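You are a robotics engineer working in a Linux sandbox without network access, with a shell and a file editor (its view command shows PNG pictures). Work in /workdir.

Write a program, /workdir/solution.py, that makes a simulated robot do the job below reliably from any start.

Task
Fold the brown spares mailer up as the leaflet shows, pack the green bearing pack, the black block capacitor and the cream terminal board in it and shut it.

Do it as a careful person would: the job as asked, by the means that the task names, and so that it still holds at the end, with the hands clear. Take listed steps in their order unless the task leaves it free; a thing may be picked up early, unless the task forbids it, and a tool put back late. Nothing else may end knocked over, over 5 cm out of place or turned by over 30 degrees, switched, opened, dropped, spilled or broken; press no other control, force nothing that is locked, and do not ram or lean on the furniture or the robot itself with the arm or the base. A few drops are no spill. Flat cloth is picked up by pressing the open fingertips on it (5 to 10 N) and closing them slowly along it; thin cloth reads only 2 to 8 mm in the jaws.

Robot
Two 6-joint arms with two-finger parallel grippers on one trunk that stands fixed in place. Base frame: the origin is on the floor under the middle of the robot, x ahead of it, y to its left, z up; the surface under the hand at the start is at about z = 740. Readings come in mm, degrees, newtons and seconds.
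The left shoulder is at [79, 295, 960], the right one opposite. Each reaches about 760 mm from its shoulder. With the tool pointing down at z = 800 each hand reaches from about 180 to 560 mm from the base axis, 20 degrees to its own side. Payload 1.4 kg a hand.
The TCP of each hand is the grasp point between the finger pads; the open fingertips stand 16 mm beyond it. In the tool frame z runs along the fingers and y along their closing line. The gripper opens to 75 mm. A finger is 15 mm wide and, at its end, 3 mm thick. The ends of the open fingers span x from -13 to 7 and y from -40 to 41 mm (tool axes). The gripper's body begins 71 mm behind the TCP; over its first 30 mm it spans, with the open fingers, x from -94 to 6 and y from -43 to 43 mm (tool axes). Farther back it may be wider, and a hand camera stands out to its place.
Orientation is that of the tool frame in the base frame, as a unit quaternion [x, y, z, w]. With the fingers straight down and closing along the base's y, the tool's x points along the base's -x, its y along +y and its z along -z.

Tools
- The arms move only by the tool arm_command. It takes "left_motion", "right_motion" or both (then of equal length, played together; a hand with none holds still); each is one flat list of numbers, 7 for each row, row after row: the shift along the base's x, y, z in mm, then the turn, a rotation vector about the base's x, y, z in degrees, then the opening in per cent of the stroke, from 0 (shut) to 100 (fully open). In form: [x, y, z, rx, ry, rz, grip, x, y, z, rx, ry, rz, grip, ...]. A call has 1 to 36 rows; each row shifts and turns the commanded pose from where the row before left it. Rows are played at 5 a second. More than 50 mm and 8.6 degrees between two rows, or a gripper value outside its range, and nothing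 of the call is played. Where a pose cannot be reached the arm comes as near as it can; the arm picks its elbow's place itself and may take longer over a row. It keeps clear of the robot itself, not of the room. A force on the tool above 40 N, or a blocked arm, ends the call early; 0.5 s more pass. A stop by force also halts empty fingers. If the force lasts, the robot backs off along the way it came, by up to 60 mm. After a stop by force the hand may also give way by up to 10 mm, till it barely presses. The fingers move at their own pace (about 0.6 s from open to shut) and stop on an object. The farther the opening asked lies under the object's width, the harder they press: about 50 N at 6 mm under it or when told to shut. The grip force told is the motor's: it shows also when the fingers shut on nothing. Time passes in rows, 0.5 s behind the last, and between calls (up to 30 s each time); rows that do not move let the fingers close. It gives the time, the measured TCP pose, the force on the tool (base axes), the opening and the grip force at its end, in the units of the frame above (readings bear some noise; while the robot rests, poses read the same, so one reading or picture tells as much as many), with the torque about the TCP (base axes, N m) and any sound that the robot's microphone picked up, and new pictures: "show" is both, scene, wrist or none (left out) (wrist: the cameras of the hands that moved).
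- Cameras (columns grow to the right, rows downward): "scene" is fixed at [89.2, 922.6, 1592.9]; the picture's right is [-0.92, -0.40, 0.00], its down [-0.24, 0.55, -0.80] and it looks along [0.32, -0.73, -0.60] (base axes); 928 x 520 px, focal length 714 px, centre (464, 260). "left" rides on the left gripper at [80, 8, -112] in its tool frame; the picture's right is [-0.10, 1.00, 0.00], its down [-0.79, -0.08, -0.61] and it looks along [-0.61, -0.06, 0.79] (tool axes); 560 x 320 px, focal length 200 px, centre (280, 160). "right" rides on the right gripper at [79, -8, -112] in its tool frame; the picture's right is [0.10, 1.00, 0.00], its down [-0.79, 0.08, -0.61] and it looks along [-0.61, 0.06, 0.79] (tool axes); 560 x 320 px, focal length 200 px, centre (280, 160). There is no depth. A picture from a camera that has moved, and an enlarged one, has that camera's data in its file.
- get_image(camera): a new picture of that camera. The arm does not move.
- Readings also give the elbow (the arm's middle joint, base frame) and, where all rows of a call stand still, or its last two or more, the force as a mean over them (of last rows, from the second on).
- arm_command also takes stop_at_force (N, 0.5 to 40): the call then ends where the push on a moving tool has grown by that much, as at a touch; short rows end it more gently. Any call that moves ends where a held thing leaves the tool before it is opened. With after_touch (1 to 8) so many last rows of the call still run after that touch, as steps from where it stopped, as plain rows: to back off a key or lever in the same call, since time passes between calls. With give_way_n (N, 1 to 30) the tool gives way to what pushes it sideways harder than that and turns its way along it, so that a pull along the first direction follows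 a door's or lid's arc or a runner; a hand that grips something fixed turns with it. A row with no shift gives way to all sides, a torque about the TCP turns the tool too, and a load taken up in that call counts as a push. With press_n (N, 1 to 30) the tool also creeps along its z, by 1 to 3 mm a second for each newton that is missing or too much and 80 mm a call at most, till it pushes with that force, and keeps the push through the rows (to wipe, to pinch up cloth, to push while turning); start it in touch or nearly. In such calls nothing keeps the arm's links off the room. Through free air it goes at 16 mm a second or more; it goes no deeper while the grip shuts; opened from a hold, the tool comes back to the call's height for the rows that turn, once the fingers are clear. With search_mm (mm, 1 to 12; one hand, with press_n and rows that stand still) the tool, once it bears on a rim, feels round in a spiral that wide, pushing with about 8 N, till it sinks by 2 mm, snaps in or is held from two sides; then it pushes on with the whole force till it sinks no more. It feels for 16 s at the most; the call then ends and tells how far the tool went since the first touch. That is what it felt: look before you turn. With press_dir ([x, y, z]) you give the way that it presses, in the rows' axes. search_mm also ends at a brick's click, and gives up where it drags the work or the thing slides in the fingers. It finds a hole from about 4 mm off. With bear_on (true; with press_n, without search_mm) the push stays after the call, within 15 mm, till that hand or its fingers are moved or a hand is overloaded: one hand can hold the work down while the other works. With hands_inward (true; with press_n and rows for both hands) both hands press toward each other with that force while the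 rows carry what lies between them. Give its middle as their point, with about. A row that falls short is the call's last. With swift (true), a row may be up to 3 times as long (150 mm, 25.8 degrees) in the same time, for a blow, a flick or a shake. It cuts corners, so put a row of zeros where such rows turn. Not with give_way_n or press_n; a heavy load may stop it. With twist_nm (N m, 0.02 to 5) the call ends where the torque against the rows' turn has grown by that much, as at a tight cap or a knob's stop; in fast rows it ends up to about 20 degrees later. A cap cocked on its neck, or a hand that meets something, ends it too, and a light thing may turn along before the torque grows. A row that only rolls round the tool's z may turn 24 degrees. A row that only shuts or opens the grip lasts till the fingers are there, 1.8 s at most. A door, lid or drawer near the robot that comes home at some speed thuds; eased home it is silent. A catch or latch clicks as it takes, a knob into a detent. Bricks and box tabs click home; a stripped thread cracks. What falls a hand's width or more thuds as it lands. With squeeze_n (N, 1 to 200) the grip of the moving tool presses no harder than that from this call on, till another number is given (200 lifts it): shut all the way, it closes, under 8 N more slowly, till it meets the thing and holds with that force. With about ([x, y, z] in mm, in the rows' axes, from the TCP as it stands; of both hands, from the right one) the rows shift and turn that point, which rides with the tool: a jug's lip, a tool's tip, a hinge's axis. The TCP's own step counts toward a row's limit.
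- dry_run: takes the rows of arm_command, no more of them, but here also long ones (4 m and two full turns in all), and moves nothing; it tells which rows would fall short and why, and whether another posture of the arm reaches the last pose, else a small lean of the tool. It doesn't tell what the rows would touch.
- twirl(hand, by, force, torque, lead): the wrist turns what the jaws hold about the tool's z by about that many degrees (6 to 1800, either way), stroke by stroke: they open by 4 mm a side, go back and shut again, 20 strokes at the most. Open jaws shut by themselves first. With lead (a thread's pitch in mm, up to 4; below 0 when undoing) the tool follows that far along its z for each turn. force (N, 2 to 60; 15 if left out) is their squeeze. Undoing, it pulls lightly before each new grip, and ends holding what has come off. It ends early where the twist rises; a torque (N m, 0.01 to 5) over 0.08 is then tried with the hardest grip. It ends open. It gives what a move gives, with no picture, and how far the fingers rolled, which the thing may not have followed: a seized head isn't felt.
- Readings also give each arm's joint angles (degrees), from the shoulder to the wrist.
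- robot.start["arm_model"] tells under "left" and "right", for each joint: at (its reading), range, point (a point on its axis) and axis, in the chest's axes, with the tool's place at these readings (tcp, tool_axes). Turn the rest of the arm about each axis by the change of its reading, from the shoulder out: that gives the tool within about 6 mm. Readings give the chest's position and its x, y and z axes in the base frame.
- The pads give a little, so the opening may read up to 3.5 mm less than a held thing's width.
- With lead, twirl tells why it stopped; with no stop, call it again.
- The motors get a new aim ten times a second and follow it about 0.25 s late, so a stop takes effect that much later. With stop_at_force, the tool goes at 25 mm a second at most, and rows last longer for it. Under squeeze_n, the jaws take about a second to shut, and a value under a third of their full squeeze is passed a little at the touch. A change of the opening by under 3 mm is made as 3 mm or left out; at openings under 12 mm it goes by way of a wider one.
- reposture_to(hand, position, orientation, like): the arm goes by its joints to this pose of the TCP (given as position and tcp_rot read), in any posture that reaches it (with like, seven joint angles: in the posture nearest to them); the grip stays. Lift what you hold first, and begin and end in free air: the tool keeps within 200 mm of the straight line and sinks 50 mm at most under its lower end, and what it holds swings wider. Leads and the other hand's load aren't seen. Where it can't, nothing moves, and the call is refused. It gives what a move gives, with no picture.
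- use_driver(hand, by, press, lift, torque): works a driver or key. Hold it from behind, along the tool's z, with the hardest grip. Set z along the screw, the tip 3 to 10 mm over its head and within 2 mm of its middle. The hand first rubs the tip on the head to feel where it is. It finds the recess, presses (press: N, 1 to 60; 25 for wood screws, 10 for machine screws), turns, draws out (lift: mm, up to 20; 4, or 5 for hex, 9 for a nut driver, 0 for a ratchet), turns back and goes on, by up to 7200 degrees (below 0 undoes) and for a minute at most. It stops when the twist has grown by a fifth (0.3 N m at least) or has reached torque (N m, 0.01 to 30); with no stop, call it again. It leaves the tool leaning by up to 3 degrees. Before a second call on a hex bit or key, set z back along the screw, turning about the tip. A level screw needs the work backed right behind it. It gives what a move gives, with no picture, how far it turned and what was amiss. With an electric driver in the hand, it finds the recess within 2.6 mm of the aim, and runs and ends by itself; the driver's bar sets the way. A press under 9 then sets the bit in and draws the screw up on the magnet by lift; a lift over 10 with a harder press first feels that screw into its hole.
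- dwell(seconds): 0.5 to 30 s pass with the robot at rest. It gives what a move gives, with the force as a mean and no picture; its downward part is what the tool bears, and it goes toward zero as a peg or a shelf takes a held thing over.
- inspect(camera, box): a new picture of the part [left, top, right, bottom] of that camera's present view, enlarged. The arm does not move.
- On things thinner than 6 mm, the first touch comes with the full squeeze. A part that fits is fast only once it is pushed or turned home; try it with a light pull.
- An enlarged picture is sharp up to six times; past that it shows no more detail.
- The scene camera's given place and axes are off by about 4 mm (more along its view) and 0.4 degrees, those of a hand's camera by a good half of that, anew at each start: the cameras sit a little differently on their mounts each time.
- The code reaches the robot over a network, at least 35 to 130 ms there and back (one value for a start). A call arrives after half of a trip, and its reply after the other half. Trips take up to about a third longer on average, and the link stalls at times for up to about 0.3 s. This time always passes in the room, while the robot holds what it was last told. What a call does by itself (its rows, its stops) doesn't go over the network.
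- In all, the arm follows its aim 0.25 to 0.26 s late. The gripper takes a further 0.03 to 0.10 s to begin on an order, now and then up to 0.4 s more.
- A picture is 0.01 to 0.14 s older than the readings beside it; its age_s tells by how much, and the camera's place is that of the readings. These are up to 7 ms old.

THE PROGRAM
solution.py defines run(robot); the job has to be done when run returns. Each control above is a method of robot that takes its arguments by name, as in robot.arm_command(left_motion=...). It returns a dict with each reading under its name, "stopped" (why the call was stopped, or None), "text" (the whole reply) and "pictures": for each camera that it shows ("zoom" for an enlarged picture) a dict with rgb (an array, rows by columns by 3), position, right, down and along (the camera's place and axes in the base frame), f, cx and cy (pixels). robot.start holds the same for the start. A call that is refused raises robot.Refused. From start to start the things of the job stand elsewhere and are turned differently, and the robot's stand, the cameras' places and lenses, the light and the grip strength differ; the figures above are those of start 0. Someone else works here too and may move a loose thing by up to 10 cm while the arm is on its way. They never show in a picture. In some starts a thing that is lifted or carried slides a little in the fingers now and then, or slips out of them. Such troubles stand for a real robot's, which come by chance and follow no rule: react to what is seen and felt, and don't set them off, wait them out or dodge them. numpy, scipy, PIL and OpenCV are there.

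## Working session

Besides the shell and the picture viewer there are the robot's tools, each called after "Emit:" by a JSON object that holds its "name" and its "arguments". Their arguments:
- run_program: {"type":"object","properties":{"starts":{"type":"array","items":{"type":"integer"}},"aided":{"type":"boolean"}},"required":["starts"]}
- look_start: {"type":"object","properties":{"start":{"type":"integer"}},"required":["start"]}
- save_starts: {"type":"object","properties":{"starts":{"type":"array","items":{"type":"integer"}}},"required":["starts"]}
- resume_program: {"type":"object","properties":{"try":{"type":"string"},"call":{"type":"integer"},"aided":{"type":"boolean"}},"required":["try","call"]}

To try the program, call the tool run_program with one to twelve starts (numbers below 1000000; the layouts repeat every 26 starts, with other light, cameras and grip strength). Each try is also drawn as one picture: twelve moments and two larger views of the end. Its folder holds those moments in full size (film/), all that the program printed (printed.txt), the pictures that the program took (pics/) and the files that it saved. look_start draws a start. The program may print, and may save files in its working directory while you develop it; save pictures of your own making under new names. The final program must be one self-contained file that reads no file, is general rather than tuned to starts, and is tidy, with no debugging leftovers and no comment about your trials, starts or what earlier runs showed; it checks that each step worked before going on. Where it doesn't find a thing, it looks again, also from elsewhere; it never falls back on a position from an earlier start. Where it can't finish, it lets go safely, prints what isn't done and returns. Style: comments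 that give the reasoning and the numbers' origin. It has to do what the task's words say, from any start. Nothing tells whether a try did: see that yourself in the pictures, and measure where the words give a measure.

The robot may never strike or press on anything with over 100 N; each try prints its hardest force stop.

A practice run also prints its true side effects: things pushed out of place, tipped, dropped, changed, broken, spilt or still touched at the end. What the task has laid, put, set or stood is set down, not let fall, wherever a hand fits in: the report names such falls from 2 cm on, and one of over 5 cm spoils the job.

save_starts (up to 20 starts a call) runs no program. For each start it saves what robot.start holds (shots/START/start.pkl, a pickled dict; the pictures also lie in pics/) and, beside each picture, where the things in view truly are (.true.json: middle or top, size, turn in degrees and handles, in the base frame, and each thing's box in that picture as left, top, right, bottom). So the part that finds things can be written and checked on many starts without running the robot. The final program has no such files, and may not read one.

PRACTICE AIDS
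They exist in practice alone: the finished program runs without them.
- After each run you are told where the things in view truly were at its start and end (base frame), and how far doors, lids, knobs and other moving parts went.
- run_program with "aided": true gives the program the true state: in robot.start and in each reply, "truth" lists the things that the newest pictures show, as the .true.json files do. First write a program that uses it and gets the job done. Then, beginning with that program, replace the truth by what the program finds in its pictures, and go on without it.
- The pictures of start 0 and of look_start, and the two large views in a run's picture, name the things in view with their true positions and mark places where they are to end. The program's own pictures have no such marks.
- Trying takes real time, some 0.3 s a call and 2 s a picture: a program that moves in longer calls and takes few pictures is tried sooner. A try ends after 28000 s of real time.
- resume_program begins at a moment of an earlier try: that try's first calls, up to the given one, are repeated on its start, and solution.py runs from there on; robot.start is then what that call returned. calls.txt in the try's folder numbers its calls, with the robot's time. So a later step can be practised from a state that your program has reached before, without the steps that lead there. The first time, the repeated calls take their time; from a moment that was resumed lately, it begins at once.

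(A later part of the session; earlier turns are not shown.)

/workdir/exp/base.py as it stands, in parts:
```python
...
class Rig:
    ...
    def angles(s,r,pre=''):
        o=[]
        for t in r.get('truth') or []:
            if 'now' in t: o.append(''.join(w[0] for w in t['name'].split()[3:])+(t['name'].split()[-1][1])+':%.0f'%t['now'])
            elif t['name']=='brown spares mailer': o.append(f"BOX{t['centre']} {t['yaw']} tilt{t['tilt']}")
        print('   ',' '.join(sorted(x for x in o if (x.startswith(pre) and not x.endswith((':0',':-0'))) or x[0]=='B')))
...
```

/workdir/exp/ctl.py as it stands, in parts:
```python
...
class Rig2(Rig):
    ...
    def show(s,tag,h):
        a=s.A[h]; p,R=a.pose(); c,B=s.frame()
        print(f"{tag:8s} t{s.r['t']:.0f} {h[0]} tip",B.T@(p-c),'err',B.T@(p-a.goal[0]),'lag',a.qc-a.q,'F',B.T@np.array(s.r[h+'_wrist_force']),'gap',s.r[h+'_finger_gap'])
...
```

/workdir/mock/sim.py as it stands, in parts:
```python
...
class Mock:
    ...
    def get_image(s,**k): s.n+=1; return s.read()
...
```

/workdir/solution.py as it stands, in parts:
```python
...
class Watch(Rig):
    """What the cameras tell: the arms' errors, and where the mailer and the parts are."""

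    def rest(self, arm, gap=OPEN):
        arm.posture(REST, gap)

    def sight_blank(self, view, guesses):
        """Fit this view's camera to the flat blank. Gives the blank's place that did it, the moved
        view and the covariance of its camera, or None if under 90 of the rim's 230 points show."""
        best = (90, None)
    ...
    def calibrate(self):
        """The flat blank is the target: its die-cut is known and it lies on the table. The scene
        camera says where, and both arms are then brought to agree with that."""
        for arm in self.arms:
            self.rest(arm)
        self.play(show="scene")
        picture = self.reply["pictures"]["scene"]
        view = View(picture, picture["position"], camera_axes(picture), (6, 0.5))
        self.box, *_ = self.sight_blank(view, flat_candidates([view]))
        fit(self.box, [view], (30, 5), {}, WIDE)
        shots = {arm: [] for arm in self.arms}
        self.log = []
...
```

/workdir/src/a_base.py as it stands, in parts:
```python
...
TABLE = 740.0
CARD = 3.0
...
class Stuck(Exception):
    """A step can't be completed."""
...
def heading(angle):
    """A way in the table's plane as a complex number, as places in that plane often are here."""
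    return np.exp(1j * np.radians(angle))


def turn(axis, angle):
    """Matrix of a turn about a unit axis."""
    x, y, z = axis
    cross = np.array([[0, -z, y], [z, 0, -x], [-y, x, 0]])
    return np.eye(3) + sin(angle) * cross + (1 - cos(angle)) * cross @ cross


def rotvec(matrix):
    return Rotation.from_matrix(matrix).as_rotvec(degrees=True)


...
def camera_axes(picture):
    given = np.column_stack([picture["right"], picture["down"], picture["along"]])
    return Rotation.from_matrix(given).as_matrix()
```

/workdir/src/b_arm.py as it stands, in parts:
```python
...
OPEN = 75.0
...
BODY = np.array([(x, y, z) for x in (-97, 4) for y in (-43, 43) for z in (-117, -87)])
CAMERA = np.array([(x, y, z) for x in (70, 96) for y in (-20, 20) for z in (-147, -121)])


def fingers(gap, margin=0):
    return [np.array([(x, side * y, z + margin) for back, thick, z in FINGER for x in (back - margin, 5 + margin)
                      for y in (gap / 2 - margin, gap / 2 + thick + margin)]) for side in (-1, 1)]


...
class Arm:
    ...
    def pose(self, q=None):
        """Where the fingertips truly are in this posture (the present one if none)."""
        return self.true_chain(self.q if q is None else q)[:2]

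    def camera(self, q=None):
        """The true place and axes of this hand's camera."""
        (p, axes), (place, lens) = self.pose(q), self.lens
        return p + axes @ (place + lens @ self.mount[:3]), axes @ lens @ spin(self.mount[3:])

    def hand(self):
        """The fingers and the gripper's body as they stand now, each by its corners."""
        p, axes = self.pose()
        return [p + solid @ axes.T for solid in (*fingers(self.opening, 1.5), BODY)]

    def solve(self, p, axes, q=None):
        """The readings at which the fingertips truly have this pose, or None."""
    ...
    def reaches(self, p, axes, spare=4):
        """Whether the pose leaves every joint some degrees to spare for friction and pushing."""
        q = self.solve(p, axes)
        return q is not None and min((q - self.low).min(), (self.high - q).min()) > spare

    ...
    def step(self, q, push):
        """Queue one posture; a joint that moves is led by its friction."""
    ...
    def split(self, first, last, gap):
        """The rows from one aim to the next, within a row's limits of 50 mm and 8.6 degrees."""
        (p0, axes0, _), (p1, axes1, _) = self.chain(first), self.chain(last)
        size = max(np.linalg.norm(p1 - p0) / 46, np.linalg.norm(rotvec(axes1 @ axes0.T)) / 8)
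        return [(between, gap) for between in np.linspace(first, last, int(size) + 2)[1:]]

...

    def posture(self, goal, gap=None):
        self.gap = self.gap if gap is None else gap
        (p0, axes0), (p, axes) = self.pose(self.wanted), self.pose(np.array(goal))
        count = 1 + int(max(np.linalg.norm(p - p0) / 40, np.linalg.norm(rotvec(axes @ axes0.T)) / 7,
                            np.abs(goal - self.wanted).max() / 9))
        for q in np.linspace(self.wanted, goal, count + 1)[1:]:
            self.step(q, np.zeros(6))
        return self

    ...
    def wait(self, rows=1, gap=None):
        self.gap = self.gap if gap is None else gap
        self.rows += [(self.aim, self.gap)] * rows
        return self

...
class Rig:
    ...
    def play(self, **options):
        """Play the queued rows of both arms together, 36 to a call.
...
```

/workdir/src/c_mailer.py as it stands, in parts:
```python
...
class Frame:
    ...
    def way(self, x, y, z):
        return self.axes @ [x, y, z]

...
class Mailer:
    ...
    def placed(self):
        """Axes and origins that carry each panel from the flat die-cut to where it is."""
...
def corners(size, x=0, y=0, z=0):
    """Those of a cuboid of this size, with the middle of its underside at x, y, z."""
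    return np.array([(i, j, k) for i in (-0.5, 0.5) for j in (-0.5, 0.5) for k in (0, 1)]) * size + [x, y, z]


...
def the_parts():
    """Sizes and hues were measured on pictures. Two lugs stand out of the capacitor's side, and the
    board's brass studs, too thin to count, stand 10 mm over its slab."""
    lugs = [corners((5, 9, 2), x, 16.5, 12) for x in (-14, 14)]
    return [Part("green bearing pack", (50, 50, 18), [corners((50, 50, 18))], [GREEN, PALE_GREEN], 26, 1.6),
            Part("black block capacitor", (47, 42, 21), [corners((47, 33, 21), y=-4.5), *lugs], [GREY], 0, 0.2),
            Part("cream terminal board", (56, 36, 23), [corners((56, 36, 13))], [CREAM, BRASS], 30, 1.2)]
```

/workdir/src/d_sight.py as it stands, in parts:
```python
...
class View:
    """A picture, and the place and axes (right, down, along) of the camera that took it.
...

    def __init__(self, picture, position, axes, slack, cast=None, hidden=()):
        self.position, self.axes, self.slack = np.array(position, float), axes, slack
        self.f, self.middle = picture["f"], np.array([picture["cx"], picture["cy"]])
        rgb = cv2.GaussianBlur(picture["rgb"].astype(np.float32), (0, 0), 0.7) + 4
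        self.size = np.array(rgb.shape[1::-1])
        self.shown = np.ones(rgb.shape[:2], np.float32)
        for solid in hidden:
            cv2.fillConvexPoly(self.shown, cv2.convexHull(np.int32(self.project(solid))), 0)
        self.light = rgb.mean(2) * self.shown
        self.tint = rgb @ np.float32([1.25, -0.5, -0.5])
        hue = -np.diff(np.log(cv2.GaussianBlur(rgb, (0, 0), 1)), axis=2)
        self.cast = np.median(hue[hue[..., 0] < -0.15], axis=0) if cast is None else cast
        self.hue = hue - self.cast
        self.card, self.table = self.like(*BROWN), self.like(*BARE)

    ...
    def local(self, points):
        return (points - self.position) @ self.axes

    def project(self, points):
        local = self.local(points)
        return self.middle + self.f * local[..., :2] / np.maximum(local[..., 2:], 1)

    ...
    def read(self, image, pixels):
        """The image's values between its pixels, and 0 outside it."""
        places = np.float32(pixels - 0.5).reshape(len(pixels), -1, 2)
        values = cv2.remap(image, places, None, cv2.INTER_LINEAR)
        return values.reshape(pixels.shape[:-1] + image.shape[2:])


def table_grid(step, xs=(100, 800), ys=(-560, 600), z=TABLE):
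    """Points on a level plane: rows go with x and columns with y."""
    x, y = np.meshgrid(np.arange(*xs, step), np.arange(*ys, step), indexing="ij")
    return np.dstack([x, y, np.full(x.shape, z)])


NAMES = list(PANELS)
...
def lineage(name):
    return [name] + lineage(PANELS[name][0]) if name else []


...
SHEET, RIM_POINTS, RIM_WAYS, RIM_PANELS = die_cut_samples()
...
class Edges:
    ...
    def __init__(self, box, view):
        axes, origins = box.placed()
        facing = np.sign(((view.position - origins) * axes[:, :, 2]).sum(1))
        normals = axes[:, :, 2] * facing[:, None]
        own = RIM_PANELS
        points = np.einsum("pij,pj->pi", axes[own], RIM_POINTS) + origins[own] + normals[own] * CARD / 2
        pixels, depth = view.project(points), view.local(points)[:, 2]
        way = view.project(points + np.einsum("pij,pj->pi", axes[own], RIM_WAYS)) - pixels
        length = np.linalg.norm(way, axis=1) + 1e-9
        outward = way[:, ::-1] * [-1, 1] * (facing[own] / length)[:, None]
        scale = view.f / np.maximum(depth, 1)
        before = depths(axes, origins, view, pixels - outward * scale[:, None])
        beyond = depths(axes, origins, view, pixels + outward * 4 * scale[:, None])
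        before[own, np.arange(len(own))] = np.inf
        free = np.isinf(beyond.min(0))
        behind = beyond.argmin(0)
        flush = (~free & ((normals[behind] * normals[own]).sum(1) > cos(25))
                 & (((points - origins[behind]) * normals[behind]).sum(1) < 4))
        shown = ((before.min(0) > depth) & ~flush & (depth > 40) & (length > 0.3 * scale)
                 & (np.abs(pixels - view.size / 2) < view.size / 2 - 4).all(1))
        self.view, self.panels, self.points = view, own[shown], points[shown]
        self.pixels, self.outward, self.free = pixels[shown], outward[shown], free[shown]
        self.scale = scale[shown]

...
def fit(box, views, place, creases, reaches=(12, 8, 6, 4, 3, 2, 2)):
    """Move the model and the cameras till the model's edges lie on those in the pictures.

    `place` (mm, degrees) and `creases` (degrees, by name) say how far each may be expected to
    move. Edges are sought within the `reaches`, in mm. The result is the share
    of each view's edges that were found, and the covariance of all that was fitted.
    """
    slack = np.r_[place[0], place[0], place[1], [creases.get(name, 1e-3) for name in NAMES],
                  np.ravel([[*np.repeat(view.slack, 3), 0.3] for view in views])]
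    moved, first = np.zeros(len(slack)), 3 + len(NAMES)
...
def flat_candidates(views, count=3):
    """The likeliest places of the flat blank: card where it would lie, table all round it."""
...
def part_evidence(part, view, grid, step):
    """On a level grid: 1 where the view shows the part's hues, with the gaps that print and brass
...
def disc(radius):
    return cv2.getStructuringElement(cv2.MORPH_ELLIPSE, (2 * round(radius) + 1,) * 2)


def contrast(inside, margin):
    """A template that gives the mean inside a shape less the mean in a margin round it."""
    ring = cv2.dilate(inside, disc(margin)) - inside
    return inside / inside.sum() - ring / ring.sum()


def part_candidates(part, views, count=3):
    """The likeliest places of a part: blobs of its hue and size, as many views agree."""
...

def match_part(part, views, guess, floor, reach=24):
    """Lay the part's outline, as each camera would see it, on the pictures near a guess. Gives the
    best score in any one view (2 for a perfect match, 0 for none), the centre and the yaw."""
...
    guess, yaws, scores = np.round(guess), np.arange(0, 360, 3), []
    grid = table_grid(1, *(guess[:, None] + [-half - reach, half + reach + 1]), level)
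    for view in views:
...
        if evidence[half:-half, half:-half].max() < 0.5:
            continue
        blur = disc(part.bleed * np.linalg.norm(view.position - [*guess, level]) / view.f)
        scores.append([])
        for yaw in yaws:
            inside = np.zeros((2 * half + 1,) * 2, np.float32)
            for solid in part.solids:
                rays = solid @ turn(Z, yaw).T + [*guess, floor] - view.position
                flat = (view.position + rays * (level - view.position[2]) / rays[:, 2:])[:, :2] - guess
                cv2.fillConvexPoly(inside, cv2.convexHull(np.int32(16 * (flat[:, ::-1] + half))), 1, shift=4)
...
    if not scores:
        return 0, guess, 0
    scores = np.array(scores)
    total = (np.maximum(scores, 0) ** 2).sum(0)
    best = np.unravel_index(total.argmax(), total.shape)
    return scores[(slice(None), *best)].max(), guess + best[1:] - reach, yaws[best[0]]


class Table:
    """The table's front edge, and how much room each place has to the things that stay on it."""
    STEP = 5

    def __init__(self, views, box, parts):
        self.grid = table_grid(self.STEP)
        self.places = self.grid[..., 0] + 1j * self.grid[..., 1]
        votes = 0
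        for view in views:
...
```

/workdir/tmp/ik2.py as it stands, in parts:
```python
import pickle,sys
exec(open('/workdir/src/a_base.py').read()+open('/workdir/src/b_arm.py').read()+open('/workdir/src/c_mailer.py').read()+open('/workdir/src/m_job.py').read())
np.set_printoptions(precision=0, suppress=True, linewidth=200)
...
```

View /workdir/tmp/m.png

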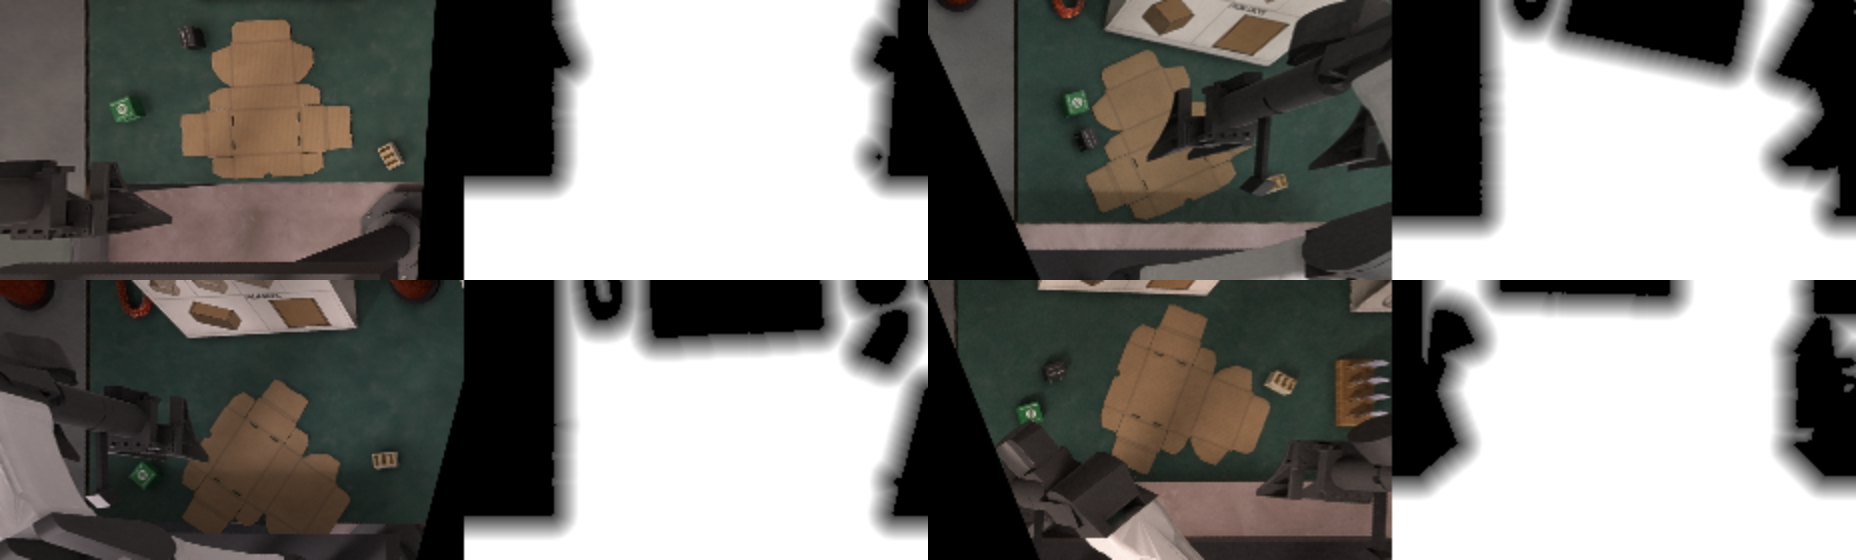

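```bash
cd /workdir; df -h . | tail -1; du -sh runs; cat > src/f_watch.py <<'E'

# Joint readings, the same for both arms. At REST a hand waits high beside the mailer and its camera
# has all of it in view. The SURVEY postures keep each hand to its own side, 75 mm over the table or
# more, and were chosen so that together they best pin down the errors of the working postures.
REST = (16, -9, 98, 76, 77, -37)
SURVEY = [REST, (54, -11, 124, 67, 117, -80), (-2, 49, 65, 73, 55, -93), (-1, 29, 97, 76, 50, -91),
          (46, -3, 150, -7, 119, -56), (54, -15, 144, 35, 140, -8), (12, 51, 78, 76, 54, 47),
          (18, 37, 98, 58, 60, 59), (-28, 18, 123, 25, 29, 93), REST, (12, 15, 138, -15, 53, -33),
          (14, 12, 136, 4, 43, -45), REST]
LOOKOUTS = [REST, (-12, 5, 100, 70, 85, -10), (10, 25, 65, 75, 85, 30)]
FIXED = (1e-3, 1e-3)
WIDE = (30, 22, 16, 12, 8, 6, 4, 3, 2, 2)


def sight_blank(view, guesses):
    """Fit this view's camera to the flat blank. Gives the blank's place that did it, the moved view
    and the covariance of its camera, or None if under 90 of the rim's 230 points show."""
    best = (90, None)
    for box in guesses:
        moved = copy.copy(view)
        (found,), covariance = fit(box, [moved], FIXED, {}, WIDE)
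        if found > best[0]:
            best = found, (box, moved, covariance[-7:-1, -7:-1])
    return best[1]


def adjust_arm(arm, shots):
    """Find the joints' offsets, the foot's shift and tilt and the camera's mount that bring the
    camera to where each picture of the blank shows it to have been. Gives each picture's misfit."""
    def misfits(values):
        arm.offset, arm.shift, arm.tilt, arm.mount = np.split(values, [6, 9, 11])
        for q, position, axes, weight in shots:
            p, now = arm.camera(q)
            yield weight @ np.r_[axes.T @ (p - position), rotvec(axes.T @ now)]

    # The errors' usual sizes. The arms' weight tips the trunk forward by about a degree.
    spread = np.repeat([3, 15, 0.6, 2.3, 4.5, 0.25], [6, 3, 2, 2, 1, 3])
    usual = -1.0 * (np.arange(17) == 10)
    values = least_squares(lambda v: np.concatenate([*misfits(v), (v - usual) / spread]),
                           np.r_[arm.offset, arm.shift, arm.tilt, arm.mount], loss="soft_l1",
                           f_scale=2, x_scale="jac", max_nfev=4).x
    return [np.linalg.norm(misfit) for misfit in misfits(values)]


class Watch(Rig):
    """What the cameras tell: the arms' errors, and where the mailer and the parts are."""

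    def __init__(self, robot):
        super().__init__(robot)
        self.parts = the_parts()
        self.eyes = {name: View(picture, picture["position"], camera_axes(picture), (6, 0.5))
                     for name, picture in robot.start["pictures"].items()}

    def rest(self, arm, gap=OPEN):
        arm.posture(REST, gap)

    def view(self, camera, points=None, slack=(1.5, 0.25)):
        """A new view by that camera, enlarged to what shows these points if any are given."""
        eye = self.eyes[camera]
        if camera != "scene":
            eye.position, eye.axes = getattr(self, camera).camera()
        if points is None:
            picture = self.robot.get_image(camera=camera)["pictures"][camera]
        else:
            pixels = eye.project(points)
            low = np.clip(pixels.min(0), 0, eye.size - 60)
            box = [int(v) for v in (*low, *np.clip(pixels.max(0), low + 60, eye.size))]
            picture = self.robot.inspect(camera=camera, box=box)["pictures"]["zoom"]
        hands = self.left.hand() + self.right.hand()
        return View(picture, eye.position, eye.axes, slack, eye.cast, hands)

    def views(self, points=None, posture=REST):
        """Bring both hands, which are clear of the work, to a posture and use all three cameras."""
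        for arm in self.arms:
            arm.posture(posture, OPEN).wait(2)
        self.play()
        return [self.view(camera, points) for camera in self.eyes]

    def round_mailer(self, margin):
        axes, origins = self.box.placed()
        rim = np.einsum("pij,pj->pi", axes[RIM_PANELS], RIM_POINTS) + origins[RIM_PANELS]
        return np.vstack([rim + margin * way for way in (X, -X, Y, -Y, Z)])

    # ---- calibration

    def calibrate(self):
        """The flat blank is the target: its die-cut is known and it lies on the table. The scene
        camera says where, and both arms are then brought to agree with that. The survey counts
        only if the blank lay still meanwhile."""
        for posture in LOOKOUTS * 2:
            for arm in self.arms:
                arm.posture(posture)
            self.play()
            view = self.view("scene", slack=(6, 0.5))
            if not (seen := sight_blank(view, flat_candidates([view]))):
                continue
            self.box = seen[0]
            view = self.view("scene", self.round_mailer(40), (6, 0.5))
            fit(self.box, [view], (30, 5), {}, WIDE)
            self.eyes["scene"].position, self.eyes["scene"].axes = view.position, view.axes
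            views = self.survey()
            after = copy.copy(self.box)
            (found,), _ = fit(after, [self.view("scene", self.round_mailer(40), FIXED)], (10, 3), {})
            moved = np.linalg.norm(after.centre - self.box.centre) + 3 * abs(after.yaw - self.box.yaw)
            print('   moved', moved, found)
            if views and found > 90 and moved < 2.5:
                return views
        raise Stuck("the flat blank could not be measured")

    def survey(self):
        """Gives the views taken, or none if too few of them agree on an arm's errors."""
        shots, misfits, views = {arm: [] for arm in self.arms}, {}, []
        for posture in SURVEY:
            for arm in self.arms:
                arm.posture(posture, OPEN).wait(2)
            self.play(show="wrist")
            for arm in self.arms:
                view = View(self.reply["pictures"][arm.name], *arm.camera(), (30, 5),
                            self.eyes[arm.name].cast, arm.hand())
                if not (seen := sight_blank(view, [self.box]) or sight_blank(view, flat_candidates([view]))):
                    continue
                box, view, covariance = seen
                back = turn(Z, self.box.yaw - box.yaw)
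                view.position = [*self.box.centre, 0] + back @ (view.position - [*box.centre, 0])
                view.axes = back @ view.axes
                # The readings' rounding adds some 0.07 degree and 0.3 mm to each picture's error.
                weight = np.linalg.cholesky(np.linalg.inv(
                    covariance + np.diag(np.repeat([0.3, 0.07], 3) ** 2))).T
                shots[arm].append((arm.q, view.position, view.axes, weight))
                misfits[arm] = adjust_arm(arm, shots[arm])
                views.append(view)
        for arm in self.arms: print('  ', arm.name, np.array(misfits[arm]), arm.offset, arm.shift, arm.tilt, arm.mount)
        return views if all(np.sum(np.less(misfits.get(arm, []), 5)) >= 6 for arm in self.arms) else []

    # ---- the parts

    def floor_at(self, centre):
        """The height of what a part lies on there: the card, or the table."""
        place = (complex(*centre) - complex(*self.box.centre)) / heading(self.box.yaw)
        panel = SHEET[tuple(np.clip([place.imag + 300, place.real + 300], 0, 599).astype(int))]
        flat = panel and all(abs(self.box.angles[name]) < 25 for name in lineage(NAMES[panel - 1]))
        return TABLE + CARD * bool(flat)

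    def spot(self, part, views, guesses, least=1.15):
        """Put the part where it matches the views best near one of the guesses, if well enough."""
        score, centre, yaw = max((match_part(part, views, guess, self.floor_at(guess))
                                  for guess in guesses), key=lambda match: match[0])
        print('   spot', part.name, f'{score:.2f}', centre, yaw)
        if score > least:
            part.centre, part.yaw, part.floor = centre, yaw, self.floor_at(centre)
        return score > least

    def find(self, part, views=()):
        """Seek a part all over the table, from other places too if it doesn't show."""
        views = list(views)
        for posture in [None] * bool(views) + LOOKOUTS:
            views += self.views(posture=posture) if posture else []
            guesses = part_candidates(part, views)
            if self.spot(part, views, guesses):
                return
        raise Stuck(f"the {part.name} was not found")

    # ---- the mailer

    def look_flat(self):
        for posture in LOOKOUTS:
            views = self.views(posture=posture)
            found, box = max(((sum(fit(box, copy.deepcopy(views), (30, 5), {}, WIDE)[0]), box)
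                              for box in flat_candidates(views, 2)), key=lambda match: match[0])
            print('   flat', found, box.centre, box.yaw)
            if found > 200:
                self.box = box
                return
        raise Stuck("the blank was lost from sight")
E
python3 - <<'E'
s=open('/workdir/src/d_sight.py').read()
s=s.replace('''        for solid in hidden:
            cv2.fill''','''        for solid in hidden:
            if self.local(solid)[:, 2].min() > 10:
                cv2.fill''')
a=s.index('def match_part'); b=s.index('class Table:')
s=s[:a]+'''def match_part(part, views, guess, floor, reach=20):
    """Lay the part's outline, as each camera would see it, on the pictures near a guess. Gives the
    score (2 for a perfect match, 0 for none), the centre and the yaw. Of many views the four
    nearest that show the part's hues there are used; the better half of them makes the score."""
    half, level = 64, floor + 10
    guess, yaws, scores = np.round(guess), np.arange(0, 360, 3), []
    grid = table_grid(1, *(guess[:, None] + [-half - reach, half + reach + 1]), level)
    for view in sorted(views, key=lambda view: np.linalg.norm(view.position - [*guess, level])):
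        evidence = part_evidence(part, view, grid, 1)
        if len(scores) == 4 or np.mean(evidence[half:-half, half:-half] > 0.5) < 0.2:
            continue
        blur = disc(part.bleed * np.linalg.norm(view.position - [*guess, level]) / view.f)
        scores.append([])
        for yaw in yaws:
            inside = np.zeros((2 * half + 1,) * 2, np.float32)
            for solid in part.solids:
                rays = solid @ turn(Z, yaw).T + [*guess, floor] - view.position
                flat = (view.position + rays * (level - view.position[2]) / rays[:, 2:])[:, :2] - guess
                cv2.fillConvexPoly(inside, cv2.convexHull(np.int32(16 * (flat[:, ::-1] + half))), 1, shift=4)
            scores[-1].append(cv2.matchTemplate(evidence, contrast(cv2.dilate(inside, blur), 6), cv2.TM_CCORR))
    if not scores:
        return 0, guess, 0
    total = (np.maximum(scores, 0) ** 2).sum(0)
    best = np.unravel_index(total.argmax(), total.shape)
    each = np.sort([score[best[0]][best[1:]] for score in scores])
    return each[len(each) // 2:].mean(), guess + best[1:] - reach, yaws[best[0]]


'''+s[b:]
open('/workdir/src/d_sight.py','w').write(s)
s=open('/workdir/src/c_mailer.py').read()
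s=s.replace("corners((56, 36, 13))","corners((56, 36, 16))").replace("stand 10 mm over","stand 7 mm over")
open('/workdir/src/c_mailer.py','w').write(s)
s=open('/workdir/src/b_arm.py').read()
s=s.replace('''def fingers(gap''','''WRIST = np.array([(x, y, z) for x in (-75, -15) for y in (-30, 30) for z in range(-260, -116, 24)])
STAND = (180, 880)      # the front and the top of the plate that carries the arms, with 10 mm to spare


def fingers(gap''').replace("for z in (-147, -121)])\n\n\nWRIST","for z in (-147, -121)])\nWRIST")
s=s.replace('''        """Whether the pose leaves every joint some degrees to spare for friction and pushing."""
        q = self.solve(p, axes)
''','''        """Whether the pose keeps the hand off the robot's stand and leaves every joint some degrees
        to spare for friction and pushing."""
        hand = p + np.vstack([BODY, CAMERA, WRIST]) @ axes.T
        if (hand[:, [0, 2]] < STAND).all(1).any():
            return False
        q = self.solve(p, axes)
''')
s=s.replace('''        for q in np.linspace(self.wanted, goal, count + 1)[1:]:
            self.step(q, np.zeros(6))
''','''        for q, height in zip(np.linspace(self.wanted, goal, count + 1)[1:],
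                             np.linspace(p0[2], p[2], count + 1)[1:]):
            here, now = self.pose(q)
            raised = self.solve(np.r_[here[:2], height], now, q) if here[2] < height - 3 else None
            self.step(q if raised is None else raised, np.zeros(6))
''')
s=s.replace('''    def posture(self, goal, gap=None):
''','''    def posture(self, goal, gap=None):
        """Queue a move to these joint angles that doesn't dip on its way."""
''')
s=s.replace("return [p + solid @ axes.T for solid in (*fingers(self.opening, 1.5), BODY)]","return [p + solid @ axes.T for solid in (*fingers(self.opening, 1.5), BODY, WRIST)]")
open('/workdir/src/b_arm.py','w').write(s)
E
```

```text
/dev/vda        252G  3.2G   79G   4% /
916M	runs
```

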